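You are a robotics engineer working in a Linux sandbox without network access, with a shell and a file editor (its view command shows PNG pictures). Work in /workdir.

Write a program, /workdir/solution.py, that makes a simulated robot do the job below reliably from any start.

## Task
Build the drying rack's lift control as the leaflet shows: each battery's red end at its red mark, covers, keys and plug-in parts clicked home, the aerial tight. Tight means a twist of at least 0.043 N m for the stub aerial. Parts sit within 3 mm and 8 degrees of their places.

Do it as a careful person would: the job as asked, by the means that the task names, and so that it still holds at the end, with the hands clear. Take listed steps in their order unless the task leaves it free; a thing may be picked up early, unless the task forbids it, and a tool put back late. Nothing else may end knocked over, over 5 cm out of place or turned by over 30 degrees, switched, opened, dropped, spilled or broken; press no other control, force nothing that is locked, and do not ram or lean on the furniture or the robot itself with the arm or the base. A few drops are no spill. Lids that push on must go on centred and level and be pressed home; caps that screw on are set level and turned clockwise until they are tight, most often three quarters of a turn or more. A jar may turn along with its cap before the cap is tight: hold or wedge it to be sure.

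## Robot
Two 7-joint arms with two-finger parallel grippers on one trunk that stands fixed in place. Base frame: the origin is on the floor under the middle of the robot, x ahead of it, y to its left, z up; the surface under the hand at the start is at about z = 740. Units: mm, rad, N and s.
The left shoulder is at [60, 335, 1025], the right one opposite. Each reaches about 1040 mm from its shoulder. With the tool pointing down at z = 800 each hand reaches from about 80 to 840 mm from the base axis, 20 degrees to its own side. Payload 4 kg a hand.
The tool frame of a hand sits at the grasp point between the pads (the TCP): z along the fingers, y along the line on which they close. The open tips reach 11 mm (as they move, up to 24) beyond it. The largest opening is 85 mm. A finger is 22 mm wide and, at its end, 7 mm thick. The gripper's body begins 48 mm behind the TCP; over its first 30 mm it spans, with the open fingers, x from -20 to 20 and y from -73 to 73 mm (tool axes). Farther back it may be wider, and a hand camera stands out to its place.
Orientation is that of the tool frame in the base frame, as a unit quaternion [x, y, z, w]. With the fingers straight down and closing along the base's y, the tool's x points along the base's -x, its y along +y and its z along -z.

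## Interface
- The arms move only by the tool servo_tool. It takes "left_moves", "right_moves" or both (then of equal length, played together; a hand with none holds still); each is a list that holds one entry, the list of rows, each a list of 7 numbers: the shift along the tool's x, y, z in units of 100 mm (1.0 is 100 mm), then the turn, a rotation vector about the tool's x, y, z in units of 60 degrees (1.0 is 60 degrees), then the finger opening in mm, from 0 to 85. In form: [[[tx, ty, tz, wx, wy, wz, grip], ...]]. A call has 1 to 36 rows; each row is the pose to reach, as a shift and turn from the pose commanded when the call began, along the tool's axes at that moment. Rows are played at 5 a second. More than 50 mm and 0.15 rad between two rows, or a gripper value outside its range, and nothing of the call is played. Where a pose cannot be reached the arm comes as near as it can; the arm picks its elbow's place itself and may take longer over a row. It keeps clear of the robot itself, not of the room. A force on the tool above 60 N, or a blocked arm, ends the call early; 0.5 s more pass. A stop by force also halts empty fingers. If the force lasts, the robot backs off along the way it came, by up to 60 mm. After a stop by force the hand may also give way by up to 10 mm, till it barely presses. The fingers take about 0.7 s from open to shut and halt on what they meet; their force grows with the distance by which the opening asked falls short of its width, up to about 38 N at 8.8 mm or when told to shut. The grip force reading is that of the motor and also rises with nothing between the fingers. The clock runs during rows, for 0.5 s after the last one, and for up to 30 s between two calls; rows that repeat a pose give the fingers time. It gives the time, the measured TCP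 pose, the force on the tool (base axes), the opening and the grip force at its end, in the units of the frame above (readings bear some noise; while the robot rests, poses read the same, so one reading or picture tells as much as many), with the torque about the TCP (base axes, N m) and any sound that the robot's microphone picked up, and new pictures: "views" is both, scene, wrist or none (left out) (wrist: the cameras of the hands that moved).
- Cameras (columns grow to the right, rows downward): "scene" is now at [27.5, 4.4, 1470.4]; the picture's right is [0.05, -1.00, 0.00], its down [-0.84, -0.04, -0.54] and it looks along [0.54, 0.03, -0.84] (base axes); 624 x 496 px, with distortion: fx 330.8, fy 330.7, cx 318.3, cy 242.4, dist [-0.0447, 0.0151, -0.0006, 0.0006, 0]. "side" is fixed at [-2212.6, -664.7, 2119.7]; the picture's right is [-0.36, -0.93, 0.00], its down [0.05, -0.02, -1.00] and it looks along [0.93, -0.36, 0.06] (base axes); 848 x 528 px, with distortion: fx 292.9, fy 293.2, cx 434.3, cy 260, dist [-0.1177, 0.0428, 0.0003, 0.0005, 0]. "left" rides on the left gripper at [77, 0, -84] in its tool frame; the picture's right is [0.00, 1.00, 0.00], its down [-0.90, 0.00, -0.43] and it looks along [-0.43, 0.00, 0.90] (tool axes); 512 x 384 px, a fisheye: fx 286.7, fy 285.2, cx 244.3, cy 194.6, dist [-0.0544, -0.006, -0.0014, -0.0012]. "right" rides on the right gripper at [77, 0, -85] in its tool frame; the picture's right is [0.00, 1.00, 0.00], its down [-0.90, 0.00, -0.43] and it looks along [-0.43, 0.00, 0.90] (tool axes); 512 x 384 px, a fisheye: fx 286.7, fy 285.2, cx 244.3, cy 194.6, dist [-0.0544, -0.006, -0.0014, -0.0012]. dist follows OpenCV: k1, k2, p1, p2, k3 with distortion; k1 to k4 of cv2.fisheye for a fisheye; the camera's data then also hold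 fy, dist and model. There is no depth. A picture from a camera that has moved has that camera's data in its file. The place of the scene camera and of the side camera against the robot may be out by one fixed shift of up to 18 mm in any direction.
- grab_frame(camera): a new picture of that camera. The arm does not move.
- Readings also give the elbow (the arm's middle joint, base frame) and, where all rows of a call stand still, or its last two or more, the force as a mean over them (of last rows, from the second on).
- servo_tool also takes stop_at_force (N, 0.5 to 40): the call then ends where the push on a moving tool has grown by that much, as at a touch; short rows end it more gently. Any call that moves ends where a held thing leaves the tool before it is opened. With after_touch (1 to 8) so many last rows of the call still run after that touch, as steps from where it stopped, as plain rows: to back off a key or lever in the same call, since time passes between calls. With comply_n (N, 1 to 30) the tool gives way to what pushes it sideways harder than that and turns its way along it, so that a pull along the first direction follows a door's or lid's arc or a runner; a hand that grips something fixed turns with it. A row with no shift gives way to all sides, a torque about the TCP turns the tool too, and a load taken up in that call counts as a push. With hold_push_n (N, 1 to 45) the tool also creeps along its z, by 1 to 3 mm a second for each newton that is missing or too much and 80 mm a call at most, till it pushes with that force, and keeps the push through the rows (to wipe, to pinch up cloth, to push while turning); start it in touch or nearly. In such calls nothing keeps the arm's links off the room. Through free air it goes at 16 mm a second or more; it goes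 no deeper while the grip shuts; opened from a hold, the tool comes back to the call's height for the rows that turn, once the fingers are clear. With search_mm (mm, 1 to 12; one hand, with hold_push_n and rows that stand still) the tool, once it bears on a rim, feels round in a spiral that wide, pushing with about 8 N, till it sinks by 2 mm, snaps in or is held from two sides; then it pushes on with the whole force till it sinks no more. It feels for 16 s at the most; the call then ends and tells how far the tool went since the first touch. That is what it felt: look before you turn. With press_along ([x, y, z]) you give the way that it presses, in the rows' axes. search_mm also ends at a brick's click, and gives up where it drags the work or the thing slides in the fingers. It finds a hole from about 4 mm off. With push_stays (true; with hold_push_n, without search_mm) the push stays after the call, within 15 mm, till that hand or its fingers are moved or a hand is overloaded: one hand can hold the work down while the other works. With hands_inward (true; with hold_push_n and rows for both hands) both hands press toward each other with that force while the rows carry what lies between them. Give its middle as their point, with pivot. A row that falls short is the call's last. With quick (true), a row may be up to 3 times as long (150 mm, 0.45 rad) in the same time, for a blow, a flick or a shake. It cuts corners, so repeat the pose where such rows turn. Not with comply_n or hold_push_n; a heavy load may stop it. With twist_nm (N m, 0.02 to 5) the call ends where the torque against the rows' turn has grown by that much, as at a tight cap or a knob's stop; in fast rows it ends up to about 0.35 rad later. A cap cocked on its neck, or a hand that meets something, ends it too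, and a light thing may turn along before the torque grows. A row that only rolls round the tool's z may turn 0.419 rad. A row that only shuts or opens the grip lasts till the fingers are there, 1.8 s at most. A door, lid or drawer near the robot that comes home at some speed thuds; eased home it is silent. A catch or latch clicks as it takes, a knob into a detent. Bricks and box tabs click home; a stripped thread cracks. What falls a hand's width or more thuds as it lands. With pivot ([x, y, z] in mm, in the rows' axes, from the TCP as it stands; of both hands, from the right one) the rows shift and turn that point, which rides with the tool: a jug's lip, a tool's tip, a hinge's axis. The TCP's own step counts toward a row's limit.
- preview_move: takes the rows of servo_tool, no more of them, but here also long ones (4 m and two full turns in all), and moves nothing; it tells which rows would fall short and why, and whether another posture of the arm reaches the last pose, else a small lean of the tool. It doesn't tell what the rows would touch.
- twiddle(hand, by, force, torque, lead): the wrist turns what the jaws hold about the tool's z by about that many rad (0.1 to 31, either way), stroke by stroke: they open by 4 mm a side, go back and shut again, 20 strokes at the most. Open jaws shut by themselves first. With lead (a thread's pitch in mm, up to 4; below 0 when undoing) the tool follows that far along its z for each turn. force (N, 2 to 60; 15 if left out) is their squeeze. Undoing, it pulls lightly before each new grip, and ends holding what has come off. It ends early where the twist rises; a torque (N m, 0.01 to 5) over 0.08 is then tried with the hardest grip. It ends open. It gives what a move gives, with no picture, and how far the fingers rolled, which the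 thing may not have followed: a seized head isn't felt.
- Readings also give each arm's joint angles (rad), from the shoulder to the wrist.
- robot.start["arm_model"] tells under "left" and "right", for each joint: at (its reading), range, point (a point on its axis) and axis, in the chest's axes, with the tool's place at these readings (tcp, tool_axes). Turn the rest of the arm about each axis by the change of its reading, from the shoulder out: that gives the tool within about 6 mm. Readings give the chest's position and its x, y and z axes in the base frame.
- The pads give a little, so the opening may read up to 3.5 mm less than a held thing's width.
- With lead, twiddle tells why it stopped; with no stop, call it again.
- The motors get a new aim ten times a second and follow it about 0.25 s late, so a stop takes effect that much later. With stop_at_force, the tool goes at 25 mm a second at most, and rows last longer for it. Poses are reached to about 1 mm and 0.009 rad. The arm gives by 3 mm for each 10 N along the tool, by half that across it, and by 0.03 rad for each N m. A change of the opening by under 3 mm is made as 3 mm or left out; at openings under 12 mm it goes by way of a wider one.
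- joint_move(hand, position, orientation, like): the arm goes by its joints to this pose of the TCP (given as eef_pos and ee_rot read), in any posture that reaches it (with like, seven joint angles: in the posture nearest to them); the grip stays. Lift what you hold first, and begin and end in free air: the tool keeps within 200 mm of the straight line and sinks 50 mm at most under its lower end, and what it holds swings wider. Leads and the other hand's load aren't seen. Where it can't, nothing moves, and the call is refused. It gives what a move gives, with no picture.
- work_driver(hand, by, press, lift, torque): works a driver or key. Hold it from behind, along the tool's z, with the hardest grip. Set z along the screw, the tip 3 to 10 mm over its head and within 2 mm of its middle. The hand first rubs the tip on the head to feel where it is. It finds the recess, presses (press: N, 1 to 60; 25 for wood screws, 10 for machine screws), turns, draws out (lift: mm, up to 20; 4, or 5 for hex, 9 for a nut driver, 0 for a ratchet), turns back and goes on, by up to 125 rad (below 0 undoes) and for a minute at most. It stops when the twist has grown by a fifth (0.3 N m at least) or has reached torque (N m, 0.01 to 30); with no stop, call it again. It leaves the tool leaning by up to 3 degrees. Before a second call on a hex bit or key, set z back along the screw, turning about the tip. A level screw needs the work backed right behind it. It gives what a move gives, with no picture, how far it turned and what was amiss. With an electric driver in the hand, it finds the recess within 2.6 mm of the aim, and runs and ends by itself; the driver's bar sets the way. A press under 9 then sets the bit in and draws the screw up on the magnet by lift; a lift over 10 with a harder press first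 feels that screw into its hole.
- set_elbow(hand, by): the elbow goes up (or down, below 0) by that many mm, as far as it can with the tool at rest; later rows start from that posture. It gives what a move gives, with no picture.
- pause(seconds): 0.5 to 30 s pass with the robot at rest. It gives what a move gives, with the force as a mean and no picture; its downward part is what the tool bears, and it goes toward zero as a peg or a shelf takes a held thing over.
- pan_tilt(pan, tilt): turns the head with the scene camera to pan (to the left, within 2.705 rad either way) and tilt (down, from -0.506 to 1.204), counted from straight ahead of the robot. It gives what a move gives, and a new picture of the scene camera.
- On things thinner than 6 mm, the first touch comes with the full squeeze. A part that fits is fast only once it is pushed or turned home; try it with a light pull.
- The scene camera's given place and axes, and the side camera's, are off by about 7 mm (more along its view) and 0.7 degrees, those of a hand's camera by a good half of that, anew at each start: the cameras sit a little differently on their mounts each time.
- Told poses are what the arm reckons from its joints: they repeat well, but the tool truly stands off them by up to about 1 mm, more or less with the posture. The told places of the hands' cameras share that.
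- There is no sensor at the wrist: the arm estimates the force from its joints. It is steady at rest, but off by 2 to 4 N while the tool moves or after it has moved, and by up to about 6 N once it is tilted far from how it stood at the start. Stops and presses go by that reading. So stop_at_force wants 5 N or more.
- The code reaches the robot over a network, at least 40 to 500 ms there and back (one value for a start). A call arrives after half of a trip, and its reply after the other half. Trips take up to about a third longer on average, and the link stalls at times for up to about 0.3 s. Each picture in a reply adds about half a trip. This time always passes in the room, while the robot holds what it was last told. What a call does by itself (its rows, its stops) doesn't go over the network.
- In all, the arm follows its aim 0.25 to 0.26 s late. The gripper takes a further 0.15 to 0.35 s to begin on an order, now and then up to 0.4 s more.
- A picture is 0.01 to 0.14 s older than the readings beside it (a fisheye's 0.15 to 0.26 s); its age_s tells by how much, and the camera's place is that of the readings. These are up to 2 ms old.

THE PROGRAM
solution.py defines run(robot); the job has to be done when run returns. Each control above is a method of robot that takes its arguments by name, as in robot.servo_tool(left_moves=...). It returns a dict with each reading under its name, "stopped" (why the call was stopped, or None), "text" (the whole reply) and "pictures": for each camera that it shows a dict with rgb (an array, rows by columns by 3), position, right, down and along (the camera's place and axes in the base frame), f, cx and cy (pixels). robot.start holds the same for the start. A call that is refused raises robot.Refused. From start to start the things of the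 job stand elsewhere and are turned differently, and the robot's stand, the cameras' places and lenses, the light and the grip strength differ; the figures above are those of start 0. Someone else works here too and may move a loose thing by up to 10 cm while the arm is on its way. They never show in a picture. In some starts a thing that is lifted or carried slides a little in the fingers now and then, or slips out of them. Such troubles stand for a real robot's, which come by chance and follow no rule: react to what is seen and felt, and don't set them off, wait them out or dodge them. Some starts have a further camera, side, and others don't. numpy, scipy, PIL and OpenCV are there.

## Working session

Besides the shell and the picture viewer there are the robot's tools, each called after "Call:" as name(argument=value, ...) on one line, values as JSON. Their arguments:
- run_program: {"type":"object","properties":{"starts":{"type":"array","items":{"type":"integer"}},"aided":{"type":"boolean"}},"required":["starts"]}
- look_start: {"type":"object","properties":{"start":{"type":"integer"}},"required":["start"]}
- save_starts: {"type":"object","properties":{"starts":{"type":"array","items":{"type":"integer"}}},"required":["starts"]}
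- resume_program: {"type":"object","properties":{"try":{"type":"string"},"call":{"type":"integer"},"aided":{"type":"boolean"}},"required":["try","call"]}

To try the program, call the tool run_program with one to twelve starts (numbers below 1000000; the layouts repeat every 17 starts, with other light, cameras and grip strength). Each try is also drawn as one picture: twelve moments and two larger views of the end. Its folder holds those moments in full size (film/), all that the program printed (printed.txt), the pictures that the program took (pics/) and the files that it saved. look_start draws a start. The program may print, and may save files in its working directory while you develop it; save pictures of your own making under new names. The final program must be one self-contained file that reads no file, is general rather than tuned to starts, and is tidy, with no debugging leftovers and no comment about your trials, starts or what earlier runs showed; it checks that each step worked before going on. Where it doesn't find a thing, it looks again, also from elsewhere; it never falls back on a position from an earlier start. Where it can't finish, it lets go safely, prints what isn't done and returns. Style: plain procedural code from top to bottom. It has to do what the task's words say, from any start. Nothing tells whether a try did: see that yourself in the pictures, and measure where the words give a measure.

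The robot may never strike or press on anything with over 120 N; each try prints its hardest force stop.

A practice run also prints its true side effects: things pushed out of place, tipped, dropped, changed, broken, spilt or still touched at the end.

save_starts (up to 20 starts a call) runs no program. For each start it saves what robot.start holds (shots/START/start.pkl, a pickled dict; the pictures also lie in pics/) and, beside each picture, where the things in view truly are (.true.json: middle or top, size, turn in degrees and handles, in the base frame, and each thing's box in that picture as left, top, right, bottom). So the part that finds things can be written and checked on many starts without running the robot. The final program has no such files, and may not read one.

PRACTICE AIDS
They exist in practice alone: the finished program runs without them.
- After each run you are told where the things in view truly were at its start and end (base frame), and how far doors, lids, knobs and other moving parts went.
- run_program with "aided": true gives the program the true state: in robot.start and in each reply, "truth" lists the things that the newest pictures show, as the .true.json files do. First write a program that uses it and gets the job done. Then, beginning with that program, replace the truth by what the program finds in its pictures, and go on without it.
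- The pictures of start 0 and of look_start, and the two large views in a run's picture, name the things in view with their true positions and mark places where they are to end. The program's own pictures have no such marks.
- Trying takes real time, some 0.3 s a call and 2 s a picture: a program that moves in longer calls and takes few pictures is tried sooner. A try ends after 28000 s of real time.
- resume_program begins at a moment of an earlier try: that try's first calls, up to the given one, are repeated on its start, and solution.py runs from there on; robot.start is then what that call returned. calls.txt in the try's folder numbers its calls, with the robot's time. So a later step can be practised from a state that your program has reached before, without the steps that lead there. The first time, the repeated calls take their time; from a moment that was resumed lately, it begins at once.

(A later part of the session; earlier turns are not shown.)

```bash
cd /workdir; ls; wc -l src/*.py; cat build.sh; ls runs | tail -20
```

```text
build.sh
dev
pics
runs
shots
solution.py
src
src_old1
src_old2
start0
  160 src/a_geom.py
   92 src/b_parts.py
  159 src/c_vision.py
  128 src/d_arm.py
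  276 src/e_plan.py
   92 src/f_room.py
  307 src/g_find.py
  255 src/h_job.py
   95 src/x0_common.py
    8 src/x1_exp.py
   23 src/x2_exp.py
   13 src/x3_exp.py
    7 src/x4_exp.py
  107 src/z_debug.py
 1722 total
#!/bin/bash
# usage: build.sh file...   (concatenates src files into solution.py)
cd /workdir; cat $(for f in "$@"; do ls src/$f*.py; done) > solution.py; python3 -c "import ast;ast.parse(open('solution.py').read())"
027_start0
028_start0
028_start1
028_start2
028_start3
029_start1
029_start2
029_start3
030_start2
030_start4
030_start5
030_start6
030_start7
031_start2
032_start4
032_start5
032_start6
032_start7
032_start8
032_start9
```

```bash
cd /workdir; cat src/h_job.py
```

```text
# ---------------------------------------------------------------- handling

def lower(hand, goal, force, step=2.0):
    """Lowers the tool toward the goal until it meets that force.  Returns how far above the goal it is."""
    stopped = move(hand, goal, step=step, stop_at_force=force)["stopped"]
    short = S.tool[hand][2, 3] - goal[2, 3]
    if stopped:
        S.aim[hand] = raised(goal, short)
    elif short > 2:
        move(hand, raised(goal, short))
    return short


def let_go(hand, spare, lift):
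    S.load = None
    move(hand, S.aim[hand], grip=opening(hand) + spare, rest=3)
    move(hand, raised(S.aim[hand], lift), step=12, rest=2)


def pick(item, way):
    """Looks at the thing from above its grasp, takes it and lifts it."""
    hand, before = way.hand, item.T
    use(hand)
    travel(hand, raised(way.grasp, HOVER), grip=way.wide)
    view = snap(hand)
    relocate([view], item, 4)
    goal = item.T @ inv(before) @ way.grasp
    move(hand, raised(goal, 22), step=15)
    if lower(hand, goal, 12, step=4) > 2.5:
        raise Trouble("the fingers met something at the %s" % item.kind)
    move(hand, S.aim[hand], grip=0, rest=5)
    if abs(opening(hand) - way.width) > 2.5:
        let_go(hand, way.wide - opening(hand), HOVER)
        raise Trouble("the fingers missed the %s" % item.kind)
    S.load, S.held = item, frame((inv(S.tool[hand]) @ goal)[:3, 3] * [1, 0, 1]) @ inv(goal) @ item.T
    if way.final:
        view_load(hand)
    move(hand, raised(S.aim[hand], 30), step=10)


def view_load(hand):
    """Sees how the load sits between the pads.  Returns the view, and how far that is from what was thought."""
    view, item, found = snap(hand), S.load, []
    for shift, spin in ((0, 0), (-3, 0), (3, 0), (-6, 0), (6, 0), (0, -8), (0, 8)):
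        start = view.tool @ S.held @ frame(PARTS[item.kind].centre)
        start = frame(start[:3, 3] + shift * view.tool[:3, 0], tilted(spin * view.tool[:3, 1]) @ start[:3, :3])
        found.append(fit([view], item.model, start @ frame(-PARTS[item.kind].centre), [1, .3, .03, .5, 1, .5],
                         (6, 4, 3, 2), view.tool[:3, :3]))
    best = max(found, key=lambda fitted: fitted[1])
    T, share = best if best[1] > 1.3 * found[0][1] else found[0]
    log("  slide", [round(float(s), 2) for _, s in found])  #D
    show("hold", [view], item, T, share, view.tool @ S.held)  #D
    change, S.held = inv(view.tool @ S.held) @ T, inv(view.tool) @ T
    view.screens += placed(item.pieces, T)
    return view, norm(apply(change, PARTS[item.kind].centre) - PARTS[item.kind].centre) + norm(rotvec(change[:3, :3])) / 4


def sight(hand, seat):
    """Brings the load over its seat and sees just where the two are; a large load first looks past itself."""
    kind, views = S.load.kind, []
    for aside in (1, 0) if PARTS[kind].size.max() > 60 else (0,):
        over = frame(UP * (PARTS[kind].entry + 22) + aside * (15 * UP - 75 * S.desk[:3, 1]))
        travel(hand, over @ S.shell.T @ seat @ inv(S.held))
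        view, slide = view_load(hand)
        if slide > 2.2:
            raise Trouble("the %s slid in the fingers" % kind)
        views.append(view)
    relocate(views, S.shell, 8)


def lay_down(hand, target):
    """Lowers the load at the target until it is borne, and lets it go."""
    item, goal = S.load, target @ inv(S.held)
    travel(hand, raised(goal, 30))
    move(hand, raised(goal, 12), step=10)
    lower(hand, raised(goal, -4), 8, step=1.5)
    item.T = frame((*(S.tool[hand] @ S.held)[:2, 3], target[2, 3]), target[:3, :3])
    let_go(hand, 10, HOVER + 10)


def engage(hand, seat):
    """Sets the held part on its seat; where it meets a rim it tries the likeliest spot next."""
    entry = PARTS[S.load.kind].entry
    grid = np.stack(np.meshgrid(*[np.arange(-3, 3.1, 0.25)] * 2), -1)
    belief, S.clicks = np.exp(-norm(grid, axis=2) / 0.6), 0
    for hop in range(16):
        if hop % 4 == 0:
            sight(hand, seat)
        goal = S.shell.T @ seat @ inv(S.held)
        aim = frame((*grid[np.unravel_index(cv2.GaussianBlur(belief, (0, 0), 2).argmax(), belief.shape)], 0)) @ goal
        if S.load.kind == "plate" and hop % 4 == 0:
            past_cover = frame(2.5 * S.shell.T[:3, 0]) @ aim
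            move(hand, raised(past_cover, 22), raised(past_cover, entry + 4), step=4)
        move(hand, raised(aim, entry + 3), step=6)
        lag = inv(S.tool[hand]) @ S.aim[hand]
        log("  lag", d6(lag))  #D
        lower(hand, raised(aim, -8) @ nudge(0.7 * np.r_[lag[:3, 3], rotvec(lag[:3, :3])]), 8, step=1.5)
        miss = S.tool[hand][:3, 3] - goal[:3, 3]
        log("  engage", S.load.kind, aim[:2, 3] - goal[:2, 3], miss, S.clicks)  #D
        if miss[2] < entry - 2 or S.clicks:
            return
        belief *= 1 - 0.85 * np.exp(-(norm(grid - miss[:2], axis=2) / 0.7) ** 4)
        move(hand, raised(S.aim[hand], 3))
    raise Trouble("the %s does not go in" % S.load.kind)


def press(hand, force):
    lower(hand, raised(S.aim[hand], -10 - force), force)


def follow(hand, item, seat):
    """Sees how the work has shifted the shell, and with it the part on its seat."""
    view = snap(hand)
    view.screens += placed(item.pieces, S.shell.T @ seat)
    score, T = refit([view], S.shell, S.shell.T)
    show("follow", [view], S.shell, T, score)  #D
    S.shell.T = T if score > 0.1 else S.shell.T
    item.T = S.shell.T @ seat


def press_home(hand, item, width):
    """Presses on the part with the finger tips.  Returns whether it clicked, or a loose fit is down."""
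    balls, axes, centre = hand_balls(width), S.aim[hand][:3, :3], centre_of(item)
    tips = balls[:, :3] @ axes.T - UP * balls[:, 3:]
    top = np.r_[centre[:2], apply(item.T, PARTS[item.kind].body)[:, 2].max()]
    goal = frame(top - tips[tips[:, 2] < tips[:, 2].min() + 0.5].mean(0), axes)
    move(hand, raised(goal, 12), grip=width, step=8, rest=2)
    for preload, force in ((0, 25), (0, 38), (5, 40)):
        if preload:
            move(hand, raised(S.aim[hand], -preload), step=2, rest=1)
        press(hand, force)
        above = S.tool[hand][2, 3] - goal[2, 3]
        log("  thumb", item.kind, force, S.tool[hand][:3, 3] - goal[:3, 3], S.clicks)  #D
        home = S.clicks or (item.kind in ("battery", "board") and -3 < above < 1.5)
        if home or above < -3:
            break
    move(hand, raised(goal, 35), step=12)
    return home


def sweep(hand, place):
    """The tool's yaws over the place, from which and to which it is free to roll clockwise."""
    blocks = obstacles(S.load, S.shell)
    yaws = np.arange(290, 69, -10) - posture(hand, frame(place, tool_axes(0))).roll
    room = np.array([min(gap(hand_balls(30), T, blocks), 2 * ease(hand, T) + 6)
                     for T in (frame(place, tool_axes(yaw)) for yaw in yaws)])
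    a, b = max(runs(room >= min(10, np.sort(room)[-6])), key=np.ptp)
    log("  sweep", a, b, room.round().astype(int))  #D
    return yaws[a], yaws[min(b - 1, a + 18)]


def screw(hand, item, seat, first, last):
    """Turns the aerial down in strokes between the two yaws.  Returns whether the twist rose twice in a row."""
    reach = S.tool[hand][2, 3] - S.shell.T[2, 3] - seat[2, 3] - 1.5
    stopped, rolled = False, 0.0
    while rolled < 50:
        by, torque = (0.5, 0.075) if stopped else (np.radians(first - last), 0.05)
        why = take(S.robot.twiddle(hand=hand, by=float(by), force=20, torque=torque, lead=1.5))["stopped"] or ""
        S.load, S.aim[hand], S.grip[hand] = None, S.tool[hand], 30.0
        if (stopped and "twist" in why) or "nothing" in why:
            return "twist" in why
        stopped, rolled = "twist" in why, rolled + by
        follow(hand, item, seat)
        start = frame(item.T[:3, 3] + UP * reach, tool_axes(first))
        steer(hand, glide(S.aim[hand], start, roll=winding(hand, start)) + [start] * 2)
        raise_elbow(hand)
    return False


def insert(item, way):
    """Sets the held part on its seat and drives it home.  Returns whether it is home."""
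    hand, kind, seats = way.hand, item.kind, free_seats(item.kind)
    seat = min(seats, key=lambda seat: norm(S.shell.T @ seat - way.target))
    if kind == "aerial":
        first, last = sweep(hand, way.release[:3, 3])
        seat = seat @ flat(0, 0, 0, first - yaw_and_lean(S.shell.T @ seat @ inv(S.held))[0])
    engage(hand, seat)
    if kind == "aerial":
        home = screw(hand, item, seat, first, last)
    else:
        if not S.clicks:
            press(hand, 20)
        log("  press", kind, S.tool[hand][:3, 3] - (S.shell.T @ seat @ inv(S.held))[:3, 3], S.clicks)  #D
        home = S.clicks
    let_go(hand, 4.5, 40)
    if not home and kind != "aerial":
        follow(hand, item, seat)
        home = press_home(hand, item, max(way.width - 13, 0))
    item.T = S.shell.T @ seat
    if home:
        S.shell.pieces = S.shell.pieces + placed(item.pieces, seat)
        S.shell.model = model(S.shell.pieces, 2.5)
        S.things.remove(item)
        S.taken.append((kind, seat[1, 3]))
    return home


def bring_home(kind):
    """Takes a part of this kind to its seat, by way of the table if it has to be turned or gripped anew."""
    item = next((item for item in S.things if item.kind == kind), None)
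    if item is None:
        raise Trouble("the %s is not to be seen" % kind)
    for _ in range(6):
        inspect(item)
        way = plan(item)
        log(kind, way.hand, way.final, round(way.cost, 1), d6(way.grasp)[:3], "lean %.0f" % norm(yaw_and_lean(way.grasp)[1]), "call", S.robot.n)  #D
        pick(item, way)
        if not way.final:
            lay_down(way.hand, way.target)
        elif insert(item, way):
            return
    raise Trouble("the %s does not go home" % kind)


def back_off():
    """Lifts the working hand clear and puts its load back where it came from."""
    hand = S.hand
    move(hand, raised(S.aim[hand], np.clip(S.table + 130 - S.aim[hand][2, 3], 0, 70)), step=15)
    if S.load:
        lay_down(hand, S.load.T)
    unwind(hand)


def build_in(kind):
    """Builds one part in; after a mishap it looks over the whole table again and tries once more."""
    for attempt in range(8):
        try:
            if attempt:
                back_off()
                locate(tour(), S.todo)
            return bring_home(kind)
        except Trouble as trouble:
            print("Trying again, as %s." % trouble)
            log("TROUBLE", trouble)  #D
    raise Trouble("the %s could not be built in" % kind)


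def run(robot):
    begin(robot)
    try:
        first_look()
        while S.todo:
            mark_step()  #D
            build_in(S.todo[0])
            S.todo.pop(0)
        print("The lift control is built.")
    except (Trouble, robot.Refused) as trouble:
        print("Stopped, as %s.  Not built in: %s." % (trouble, ", ".join(S.todo)))
    try:
        back_off()
        park(S.hand)
    except (Trouble, robot.Refused) as trouble:
        print("The hands are not clear, as %s." % trouble)
```

```bash
cd /workdir; cat src/d_arm.py
```

```text
# ---------------------------------------------------------------- the arms

UPPER_ARM, FOREARM, WRIST = 421.0, 314.0, 309.5
EYE = np.array([77.0, 0.0, -84.0])
TABLE, HOVER = 740.0, 45.0
HOME = np.array([320.0, 320.0])


def take(reply):
    """Keeps the readings of a reply."""
    S.reply = reply
    S.clicks += any(line.startswith("heard") and "snap" in line for line in reply["text"].split("\n"))
    S.tool = {h: frame(reply[h + "_eef_pos"], Rotation.from_quat(reply[h + "_ee_rot"]).as_matrix()) for h in HANDS}
    return reply


def opening(hand):
    return S.reply[hand + "_grip_width"]


def posture(hand, T):
    """The arm at a tool pose with its elbow up: its spare reach, its wrist's bend and roll."""
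    shoulder = np.array(S.reply["chest position"]) + np.array([60, 335 * SIDE[hand], 0]) @ S.reply["chest axes"]
    wrist = T[:3, 3] - WRIST * T[:3, 2]
    span, line = norm(wrist - shoulder), unit(wrist - shoulder)
    along = min((UPPER_ARM ** 2 - FOREARM ** 2 + span ** 2) / (2 * span), UPPER_ARM)
    elbow = shoulder + along * line + np.sqrt(UPPER_ARM ** 2 - along ** 2) * unit(UP - line * line[2])
    back = (elbow - wrist) @ T[:3, :3]
    inward = np.cross(np.cross(elbow - shoulder, wrist - elbow), wrist - elbow)
    return SimpleNamespace(shoulder=shoulder, elbow=elbow, wrist=wrist, spare=UPPER_ARM + FOREARM - span, span=span,
                           ahead=(elbow - shoulder)[:2] @ unit(line[:2]), bend=between(back, -UP),
                           flex=90 - between(inward, T[:3, 2]), roll=heading(back) % 360, bearing=heading(line))


def tool_axes(yaw, lean=(0, 0, 0)):
    return tilted(lean) @ turn("z", yaw) @ DOWN


def yaw_and_lean(T):
    lean = swing(-UP, T[:3, 2])
    return heading(-(tilted(-lean) @ T[:3, 0])), lean


def glide(start, end, step=40.0, roll=0.0):
    """Poses from start to end; of the two ways to turn, the one nearer to roll is taken."""
    (yaw0, lean0), (yaw1, lean1) = yaw_and_lean(start), yaw_and_lean(end)
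    change, shift = roll + wrap(yaw1 - yaw0 - roll), end[:3, 3] - start[:3, 3]
    n = int(max(norm(shift) / step, (abs(change) + norm(lean1 - lean0)) / 7.5)) + 1
    return [frame(start[:3, 3] + t * shift, tool_axes(yaw0 + t * change, lean0 + t * (lean1 - lean0)))
            for t in np.arange(1, n + 1) / n]


def winding(hand, goal):
    """By how much the tool has to yaw to get to the goal without the wrist passing its stop."""
    now = 180 - SIDE[hand] * np.degrees(S.reply[hand + "_joint angles"][6])
    yaws = []
    for T, roll in ((S.aim[hand], now), (goal, posture(hand, goal).roll)):
        rough = roll + posture(hand, T).bearing
        yaws.append(rough + wrap(yaw_and_lean(T)[0] - rough))
    return yaws[1] - yaws[0]


def play(hand, poses, grip=None, **options):
    """Moves the tool through the poses.  Returns the last reply."""
    S.grip[hand] = S.grip[hand] if grip is None else float(np.clip(grip, 0, 85))
    for k in range(0, len(poses), 36):
        steps = [inv(S.aim[hand]) @ T for T in poses[k:k + 36]]
        rows = [[*map(float, np.r_[T[:3, 3] / 100, rotvec(T[:3, :3]) / 60]), S.grip[hand]] for T in steps]
        reply = take(S.robot.servo_tool(**{hand + "_moves": [rows]}, views="none", **options))
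        aim = S.aim[hand] @ steps[-1]
        off = inv(aim) @ S.tool[hand]
        short = "out of reach" in reply["text"] and (norm(off[:3, 3]) > 2.5 or norm(rotvec(off[:3, :3])) > 1.5)
        lost = reply["stopped"] or short
        S.aim[hand] = S.tool[hand] if lost else aim
        if S.load and hand == S.hand and (opening(hand) < 6 or "left the tool" in (reply["stopped"] or "")):
            item, S.load = S.load, None
            raise Trouble("the %s slipped out" % item.kind)
        if lost:
            break
    return reply


def move(hand, *poses, grip=None, step=40.0, rest=0, **options):
    """Moves straight from pose to pose, then rests for so many rows."""
    rows = [S.aim[hand]]
    for T in poses:
        rows += glide(rows[-1], T, step)
    return play(hand, rows[1:] + rows[-1:] * rest, grip, **options)


def off_wall(points):
    return S.wall - apply(inv(S.desk), np.array(points))[..., 1]


def raise_elbow(hand):
    """Brings the elbow back up if it has strayed far, or toward the wall."""
    top, elbow = posture(hand, S.tool[hand]).elbow, S.reply[hand + "_elbow"]
    if norm(top - elbow) > 80 or off_wall(elbow) < min(off_wall(top) - 30, 190):
        take(S.robot.set_elbow(hand=hand, by=100))
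        S.aim[hand] = S.tool[hand]


def steer(hand, poses, grip=None):
    """Plays the poses; where the elbow could swing into the wall, only a few at a time."""
    while poses:
        raise_elbow(hand)
        walled = off_wall(posture(hand, S.tool[hand]).shoulder) < 500
        n = max(int((off_wall(S.reply[hand + "_elbow"]) - 70) / 30), 1) if walled else len(poses)
        play(hand, glide(S.aim[hand], poses[0]) + poses[1:n], grip)
        poses = poses[n:] if norm(S.aim[hand] - poses[:n][-1]) < 6 else []


def snap(hand):
    picture = S.robot.grab_frame(camera=hand)["pictures"][hand]
    return make_view(hand, picture, S.tool[hand], opening(hand))


def begin(robot):
    S.robot, S.clicks, S.table = robot, 0, TABLE
    take(robot.start)
    S.aim = dict(S.tool)
    S.grip = {h: 85.0 for h in HANDS}
    S.mount = {h: np.eye(4) for h in HANDS}
    S.tint, S.hand, S.load, S.held = {}, None, None, None
    S.shell, S.todo, S.taken, S.things = thing("shell"), list(ORDER), [], []
    S.rests, S.clutter, S.tall = [], [], 90
```

```bash
cd /workdir; cat src/e_plan.py src/f_room.py
```

```text
# ---------------------------------------------------------------- room for the hand

@cache
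def hand_balls(width):
    """Balls (x, y, z, radius) that fill the hand; those of its body carry a margin."""
    h, z = width / 2, tip(width)
    rods = [((0, 0, -92), (0, 0, -WRIST), 50), ((80, 0, -98), (40, 0, -115), 25), ((-42, -8, -100), (-42, 8, -100), 27)]
    for s in (-1, 1):
        rods += [((x, s * (h + 3.4), z - 3.4), (x, s * (h + 3.4), z - 22), 3.4) for x in (-7.6, -2.5, 2.5, 7.6)]
        rods += [((x, s * (h + 9.5), z - 10), (x, s * (h + 9.5), z - 34), 4) for x in (-5, 0, 5)]
        rods += [((x, s * (h + 15), z - 48), (x, s * 56, -78), 15) for x in (-7, 7)]
        rods += [((50, s * 26, -156), (20, s * 26, -156), 30)]
    return np.array([[*p, r] for a, b, r in rods for p in np.linspace(a, b, int(norm(np.subtract(a, b)) / (1.2 * r)) + 2)])


@cache
def part_balls(kind):
    p = PARTS[kind]
    spans = [np.linspace(a + 3, b - 3, int((b - a) / 11) + 2) for a, b in zip(p.low, p.high)]
    return np.array([[*point, 3] for point in product(*spans)])


def obstacles(*but):
    """All that stands about, as boxes and cylinders: their inverse frames, half sizes and roundness."""
    pieces = placed(S.leaflets, frame(-S.desk[:3, 1] * S.tall / 12)) + S.rests + placed(S.clutter, frame(UP * S.tall))
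    pieces += [p for t in S.things if not any(t is other for other in but) for p in placed(t.pieces, t.T) if p.solid]
    return inv([p.middle for p in pieces]), np.array([p.halves for p in pieces]), np.array([p.round for p in pieces])


def gap(balls, T, blocks):
    """The least distance between the blocks and balls that are given in the frame T."""
    local = blocks[0] @ T
    away = norm(np.maximum(np.abs(local[:, :3, 3]) - blocks[1], 0), axis=1)
    local, halves, rounds = (column[away < max(away.min() + 1, 200)] for column in (local, *blocks[1:]))
    q = np.abs(local[:, :3, :3] @ balls[:, :3].T + local[:, :3, 3:])
    q[rounds, 0], q[rounds, 1] = np.hypot(q[rounds, 0], q[rounds, 1]), 0
    q -= halves[:, :, None]
    return (np.sqrt((np.maximum(q, 0) ** 2).sum(1)) + np.minimum(q.max(1), 0) - balls[:, 3]).min()


def height(balls, T):
    return (apply(T, balls[:, :3])[:, 2] - balls[:, 3]).min() - S.table


def ease(hand, T):
    """How far the arm stays within its limits, off the wall and off the other hand; 6 is ample, below 0 won't do."""
    arm = posture(hand, T)
    wall = off_wall([arm.elbow, arm.wrist]) - [130, 100]
    other = min(norm(point[:2] - HOME * [1, -SIDE[hand]]) for point in (arm.wrist, T[:3, 3])) - 170
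    return min((arm.spare - 6) / 3, (arm.span - 270) / 8, max((arm.ahead - 60) / 8, -3), (110 - arm.bend) / 2, arm.flex / 3,
               (155 - abs(arm.roll - 180)) / 4, wall.min() / (14 if wall.min() > 0 else 5), other / 8)


def worry(room):
    return np.inf if room < -0.5 else max(6 - room, 0) ** 2 / 3


# ---------------------------------------------------------------- planning

def askew(item):
    """Whether it is the thin board with one long edge raised; the fingers then have to take it level."""
    return item.kind == "board" and abs(item.T[2, 1]) > 0.12


def upright(item):
    return abs(item.T[2, 2]) < 0.5 if item.kind == "battery" else item.T[2, 2] > 0.9 and not askew(item)


def grasps(item, leans):
    """Ways to take the thing: tool frame, width and cost."""
    p, axes = PARTS[item.kind], item.T[:3, :3]
    k = np.argmax(np.abs(axes[2]))
    up = axes[:, k] * np.sign(axes[2, k])
    if askew(item) or (p.round and k != 2):
        axis = axes[:, 2 if p.round else 0]
        up = unit(UP - axis * axis[2])
        sides = [(s * np.cross(up, axis), p.size[1]) for s in (-1, 1)]
        sides += [(s * axis, 50) for s in (-1, 1) if item.kind == "battery"]
    elif p.round:
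        sides = [(axes @ turn("z", a)[:, 0], p.size[0]) for a in range(0, 360, 30)]
    else:
        sides = [(s * axes[:, j], p.size[j]) for j in range(3) for s in (-1, 1) if j != k and p.size[j] < 72]
    centre = centre_of(item)
    under = centre + up * ((apply(item.T, p.body) - centre) @ up).min()
    for (y, width), lean, low, shift in product(sides, leans, p.lows, (0, -12, 12)):
        long, high = np.ptp(p.body @ axes.T @ np.c_[np.cross(y, up), up], axis=0)
        if (shift and long < 45) or low > max(high - 8.5, p.lows[0]):
            continue
        z = -tilted(y * lean) @ up
        across = z - up * (z @ up)
        knuckle = under + up * (low + 3.4 + 7.6 * norm(across)) - 3.4 * across + shift * np.cross(y, up)
        G = frame(knuckle - z * (tip(width) - 3.4), np.c_[np.cross(y, z), y, z])
        yield G, width, abs(lean) / min(p.size[2], 6) + abs(shift) / 4 + low / 8 + width / 10


def strain(hand, T):
    crossing = max(-SIDE[hand] * T[1, 3], 0)
    return worry(min(ease(hand, T), ease(hand, raised(T, HOVER)))) + crossing / 60


def plans(item, targets, leans):
    """Yields ways to bring the thing to one of the targets (frame, cost), best first."""
    blocks, queue = obstacles(item), []
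    for G, width, cost in grasps(item, leans):
        picks = [(hand, strain(hand, G) + (hand != S.hand)) for hand in HANDS]
        if height(hand_balls(width), G) < -1.5 or min(c for _, c in picks) == np.inf:
            continue
        tight, spare = min((worry(gap(hand_balls(width + s), G, blocks) + 1) + (12 - s) / 2, s) for s in (6, 12))
        for (hand, effort), (T, extra) in product(picks, targets):
            P = T @ inv(item.T) @ G
            if P[2, 2] < -0.5 and tight + effort < np.inf and height(hand_balls(width), P) > -1.5:
                way = SimpleNamespace(hand=hand, grasp=G, release=P, target=T, width=width, wide=width + spare)
                heappush(queue, (cost + tight + effort + extra, id(way), 0, way))
    while queue:
        cost, key, stage, way = heappop(queue)
        if stage == 2:
            way.cost = cost
            yield way
            continue
        cost += worry(gap(hand_balls(way.width + 4), way.release, blocks) + 2) if stage else strain(way.hand, way.release)
        if cost < np.inf:
            heappush(queue, (cost, key, stage + 1, way))


def bare_spots(item, blocks, radius):
    """Yields free places on the table near the thing and the shell, each with its cost, best first."""
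    spots = [apply(S.desk, np.array([x, y, 0])) for x in np.arange(*S.ends, 20) for y in range(40, 260, 20)]
    spots = [s for s in spots if on_table(s, 35 + radius) and norm(s - S.shell.T[:3, 3]) < 450]
    cost = [norm(s - S.shell.T[:3, 3]) / 150 + norm(s - item.T[:3, 3]) / 300 + max(norm(s[:2]) - 520, 0) / 30
            + worry(gap(np.array([[0, 0, 0, radius]]), frame(s + UP * 8), blocks) / 7 - 1.5) for s in spots]
    chosen = []
    for k in np.argsort(cost):
        if cost[k] < np.inf and all(norm(spots[k] - spot) > 50 - radius for spot in chosen):
            chosen.append(spots[k])
            yield spots[k], cost[k]


def rests(item, axes):
    """Free places on the table, with the thing's axes as given but for a turn about the vertical."""
    balls, blocks, found = part_balls(item.kind), obstacles(item), []
    for spot, cost in bare_spots(item, blocks, PARTS[item.kind].size[1] / 2):
        frames = [flat(*spot, yaw + heading(S.desk[:, 0])) @ resting(item.kind, axes) for yaw in range(0, 360, 30)]
        found += [(T, cost) for T in frames
                  if gap(balls, T, blocks) > 8 and all(on_table(point, 10) for point in apply(T, PARTS[item.kind].body))]
        if len(found) >= 60:
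            break
    return found


def next_move(item, depth=2):
    """The next transfer on the thing's way to its seat: straight there, or to a rest on the table."""
    if upright(item):
        targets = [(S.shell.T @ seat, between(seat[:3, 0], -UP) / 4 if item.kind == "battery" else 0)
                   for seat in free_seats(item.kind)]
        for way in plans(item, targets, (0,) if item.kind == "aerial" else (0, -10, 10, -20, 20)):
            return SimpleNamespace(**vars(way), final=True)
    if not depth:
        return None
    level = item.T[:3, :3] if askew(item) else levelled(item.kind, item.T)
    lies = [level] if depth > 1 or upright(item) else []
    if not upright(item) and not askew(item):
        lies.insert(0, np.eye(3) if level[2, 2] > -0.5 else turn("x", 90))
    for axes in lies:
        leans = (0, -14, 14, -27, 27, -37, 37, -48, 48) if axes is level else (-35, 35, -45, 45)
        tried = []
        for way in plans(item, rests(item, axes), leans):
            if len(tried) == 10:
                break
            if not any(T is way.target for T in tried):
                tried.append(way.target)
                then, item.T = item.T, on_bare_table(item.kind, way.target)
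                onward = next_move(item, depth - 1)
                item.T = then
                if onward:
                    return SimpleNamespace(**vars(way), final=False)
    return None


def plan(item):
    """The thing's next transfer; the clutter is taken to be tall unless that leaves no way."""
    for tall in (90, 45, 15):
        S.tall = tall
        way = next_move(item)
        if way:
            return way
    raise Trouble("there is no way to take the %s" % item.kind)


def levelled(kind, T):
    """The axes of a part at T as it would lie on a bare table."""
    axes = T[:3, :3]
    if PARTS[kind].round and abs(axes[2, 2]) < 0.7:
        return turn("z", heading(axes[:, 2])) @ turn("y", 99 if kind == "aerial" else 90)
    k = np.argmax(np.abs(axes[2]))
    return tilted(swing(axes[:, k] * np.sign(axes[2, k]), UP)) @ axes


def on_bare_table(kind, T):
    return frame((*apply(T, PARTS[kind].centre)[:2], S.table)) @ resting(kind, levelled(kind, T))


def free_seats(kind):
    return [seat for seat in PARTS[kind].seats if (kind, seat[1, 3]) not in S.taken]


def on_table(point, margin):
    x, y, _ = apply(inv(S.desk), point)
    return y > margin and S.ends[0] + margin < x < S.ends[1] - margin


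def route(hand, goal, out, lift):
    """A way to the goal: up, away from the leaflets by so much at the most, across, and back in."""
    ends = [raised(T, max(S.aim[hand][2, 3], goal[2, 3]) + lift - T[2, 3]) for T in (S.aim[hand], goal)]
    a, b = [frame(-S.desk[:3, 1] * np.clip(300 - off_wall(T[:3, 3]), 0, out)) @ T for T in ends]
    return (glide(S.aim[hand], ends[0], 25) + glide(ends[0], a, 25) + glide(a, b, 25, winding(hand, goal))
            + glide(b, ends[1], 25) + glide(ends[1], goal, 25))


def travel(hand, goal, grip=None):
    """Takes the hand, and its load, over everything to the goal and lets it settle; mid-way it keeps more room."""
    blocks, balls = obstacles(S.load), hand_balls(max(opening(hand), grip or 0))
    if S.load:
        cargo = part_balls(S.load.kind)
        balls = np.vstack([balls, np.c_[apply(S.held, cargo[:, :3]), cargo[:, 3]]])
    best, slack = None, 3 - min(gap(balls, S.aim[hand], blocks), 0)
    for out, lift in sorted(product((0, 50, 100, 170), (0, 25, 55, 100)), key=sum):
        path, room = route(hand, goal, out, lift), np.inf
        for T in path:
            away = min(norm(apply(T, EYE) - apply(end, EYE)) for end in (S.aim[hand], goal))
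            if away > 5:
                clear = min(gap(balls, T, blocks), height(balls, T))
                room = min(room, (clear + slack) / (1 + min(away, 75) / 22) - 7, ease(hand, T))
        if best is None or room > best[0] + 0.5:
            best = room, path
        if room > 0:
            break
    log("  travel", out, lift, "%.1f" % best[0])  #D
    if best[0] < -7:
        raise Trouble("no free way for the %s hand" % hand)
    steer(hand, best[1] + [goal] * 2, grip)
    if norm(S.tool[hand][:3, 3] - goal[:3, 3]) > 3 and norm(S.aim[hand] - goal) < 20:
        move(hand, goal, rest=2)
    if norm(S.tool[hand][:3, 3] - goal[:3, 3]) > 6:
        raise Trouble("the %s hand did not get there" % hand)


def park(hand):
    """Takes the hand to its own side, as far from the work as there is room."""
    homes = [frame((x, y * SIDE[hand], S.table + z), tool_axes(yaw))
             for x, y, z, yaw in product((300, 340, 380, 420), (200, 260, 320), (130, 180, 230), range(0, 360, 45))]
    homes.sort(key=lambda T: worry(ease(hand, T)) + (T[0, 3] - SIDE[hand] * T[1, 3]) / 12 - T[2, 3] / 40
               + abs(posture(hand, T).roll - 180) / 40)
    blocks = obstacles()
    travel(hand, next((T for T in homes if gap(hand_balls(opening(hand)), T, blocks) > 30), homes[0]))


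def unwind(hand):
    """Turns a wrist that has flipped over back again, well away from the table."""
    joints = S.reply[hand + "_joint angles"]
    if abs(joints[4]) > 2 or joints[5] < 0:
        place = np.r_[HOME * [1, SIDE[hand]], S.table + 200]
        move(hand, raised(S.aim[hand], place[2] - S.aim[hand][2, 3]), frame(place, S.aim[hand][:3, :3]))
        axes = tool_axes(180 - posture(hand, frame(place, tool_axes(0))).roll)
        take(S.robot.joint_move(hand=hand, position=place.tolist(), orientation=Rotation.from_matrix(axes).as_quat().tolist(),
                                like=[0, 0.3, 0, 2.2, 0, 0.7, 0]))
        S.aim[hand] = S.tool[hand]


def use(hand):
    """Makes this the working hand; the other one gets out of the way."""
    if S.hand != hand:
        S.hand = "left" if hand == "right" else "right"
        park(S.hand)
    S.hand = hand


# ---------------------------------------------------------------- the table

def spread_out(view, images, points):
    """The images' values at a grid of points, and where the view shows them."""
    uv, eye = project(view, np.eye(4), points), camera(view)[:3, 3]
    seen = in_picture(view, uv)
    seen[seen] = ~hidden(view.screens, eye, points[seen])
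    return np.array([sample(image, uv, cv2.INTER_LINEAR) for image in images]), seen


def largest(mask):
    n, labels, stats, _ = cv2.connectedComponentsWithStats(mask.astype(np.uint8), connectivity=4)
    return labels == 1 + np.argmax(stats[1:, cv2.CC_STAT_AREA]) if n > 1 else mask


def lattice(T, xs, ys, z=0.0):
    return apply(T, np.stack([*np.meshgrid(xs, ys), np.full((len(ys), len(xs)), z)], -1))


def find_desk(views):
    """Finds the table's front edge and ends, and how deep it is up to the leaflets."""
    points = lattice(frame(UP * S.table), np.arange(0, 1100, 4), np.arange(-800, 800, 4))
    top, known = np.zeros((2, *points.shape[:2]), bool)
    for view in views:
        (bare,), seen = spread_out(view, [view.odds["table"]], points)
        top, known = top | (seen & (bare > 0.7)), known | seen
    top = largest(cv2.morphologyEx(np.uint8(top), cv2.MORPH_OPEN, np.ones((3, 3))))
    rim = points[top & (cv2.dilate((known & ~top).astype(np.uint8), np.ones((3, 3))) > 0)]
    best = (0, 0, 0)
    for yaw in range(-180, 1):
        front = np.percentile(points[top] @ turn("z", yaw)[:, 1], 0.3)
        best = max(best, ((np.abs(rim @ turn("z", yaw)[:, 1] - front) < 10).sum(), yaw, front))
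    S.desk = flat(0, 0, S.table, best[1]) @ frame((0, best[2], 0))
    x, y, _ = apply(inv(S.desk), points[top]).T
    S.ends = np.percentile(x, [0.3, 99.7])
    S.foot = np.percentile([y[np.abs(x - at) < 6].max(initial=0) for at in np.arange(*S.ends, 10)], 40)
    S.wall = S.foot + 120
    S.leaflets = backdrop([(-1500, 1500)])


def backdrop(spans):
    """The wall, and the leaflets that lean on it over these spans of the table."""
    leaning = S.desk @ frame((0, S.foot - 4, 0), turn("x", -22))
    return (placed([box(0, S.wall + 140, 4000, 300, -500, 1500)], S.desk)
            + placed([box((a + b) / 2, 75, b - a, 150, 0, 330) for a, b in spans], leaning))


def vantage(point, distance, dislike, hands=HANDS):
    """The hand and the pose from which to look at the point; dislike(ray, roll) rates each way."""
    sight, found = turn("y", -14)[:, 2], []
    leans = [(0, 0, 0)] + [turn("z", a)[:, 0] * b for a in range(0, 360, 45) for b in (12, 24, 38)]
    for yaw, lean in product(range(0, 360, 30), leans):
        axes = tool_axes(yaw, lean)
        T = frame(point - axes @ (EYE + sight * distance), axes)
        found += [(worry(ease(hand, T)) + dislike(axes @ sight, posture(hand, T).roll) + 2 * (hand != S.hand), hand, T)
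                  for hand in hands]
    balls, blocks = hand_balls(85), obstacles()
    for cost, hand, T in sorted(found, key=lambda way: way[0]):
        if cost < 40 and min(gap(balls, T, blocks), height(balls, T)) > 15:
            return hand, T
    return None, None


def look_from(hand, T):
    use(hand)
    travel(hand, T, grip=85)
    return snap(hand)


def tour():
    """Pictures from above, all along the table; the wrist's roll changes from one to the next."""
    stations = [(x, S.foot * (0.42, 0.68)[k % 2], 0) for k, x in enumerate(np.arange(S.ends[0] + 70, S.ends[1], 125))]
    stations = apply(S.desk, np.array([(S.ends[0] + 40, S.foot * 0.85, 0)] + stations))
    views = []
    for hand in sorted(HANDS, key=lambda hand: hand != S.hand):
        for point, wish in zip(stations, cycle((250, 110))):
            _, T = vantage(point, 270, lambda ray, roll: between(ray, -UP) ** 2 / 25 + abs(roll - wish) / 8, [hand])
            if T is not None and SIDE[hand] * T[1, 3] > -130:
                views.append(look_from(hand, T))
    return views


def draw_back():
    """Draws both hands toward the chest.  Returns pictures from before and after."""
    views = [make_view(hand, S.reply["pictures"][hand], S.tool[hand], opening(hand)) for hand in HANDS]
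    for hand in HANDS:
        start = S.aim[hand]
        move(hand, frame((410, SIDE[hand] * 150, S.table + 260), start[:3, :3]), grip=85, rest=2)
        views.append(snap(hand))
    return views
```

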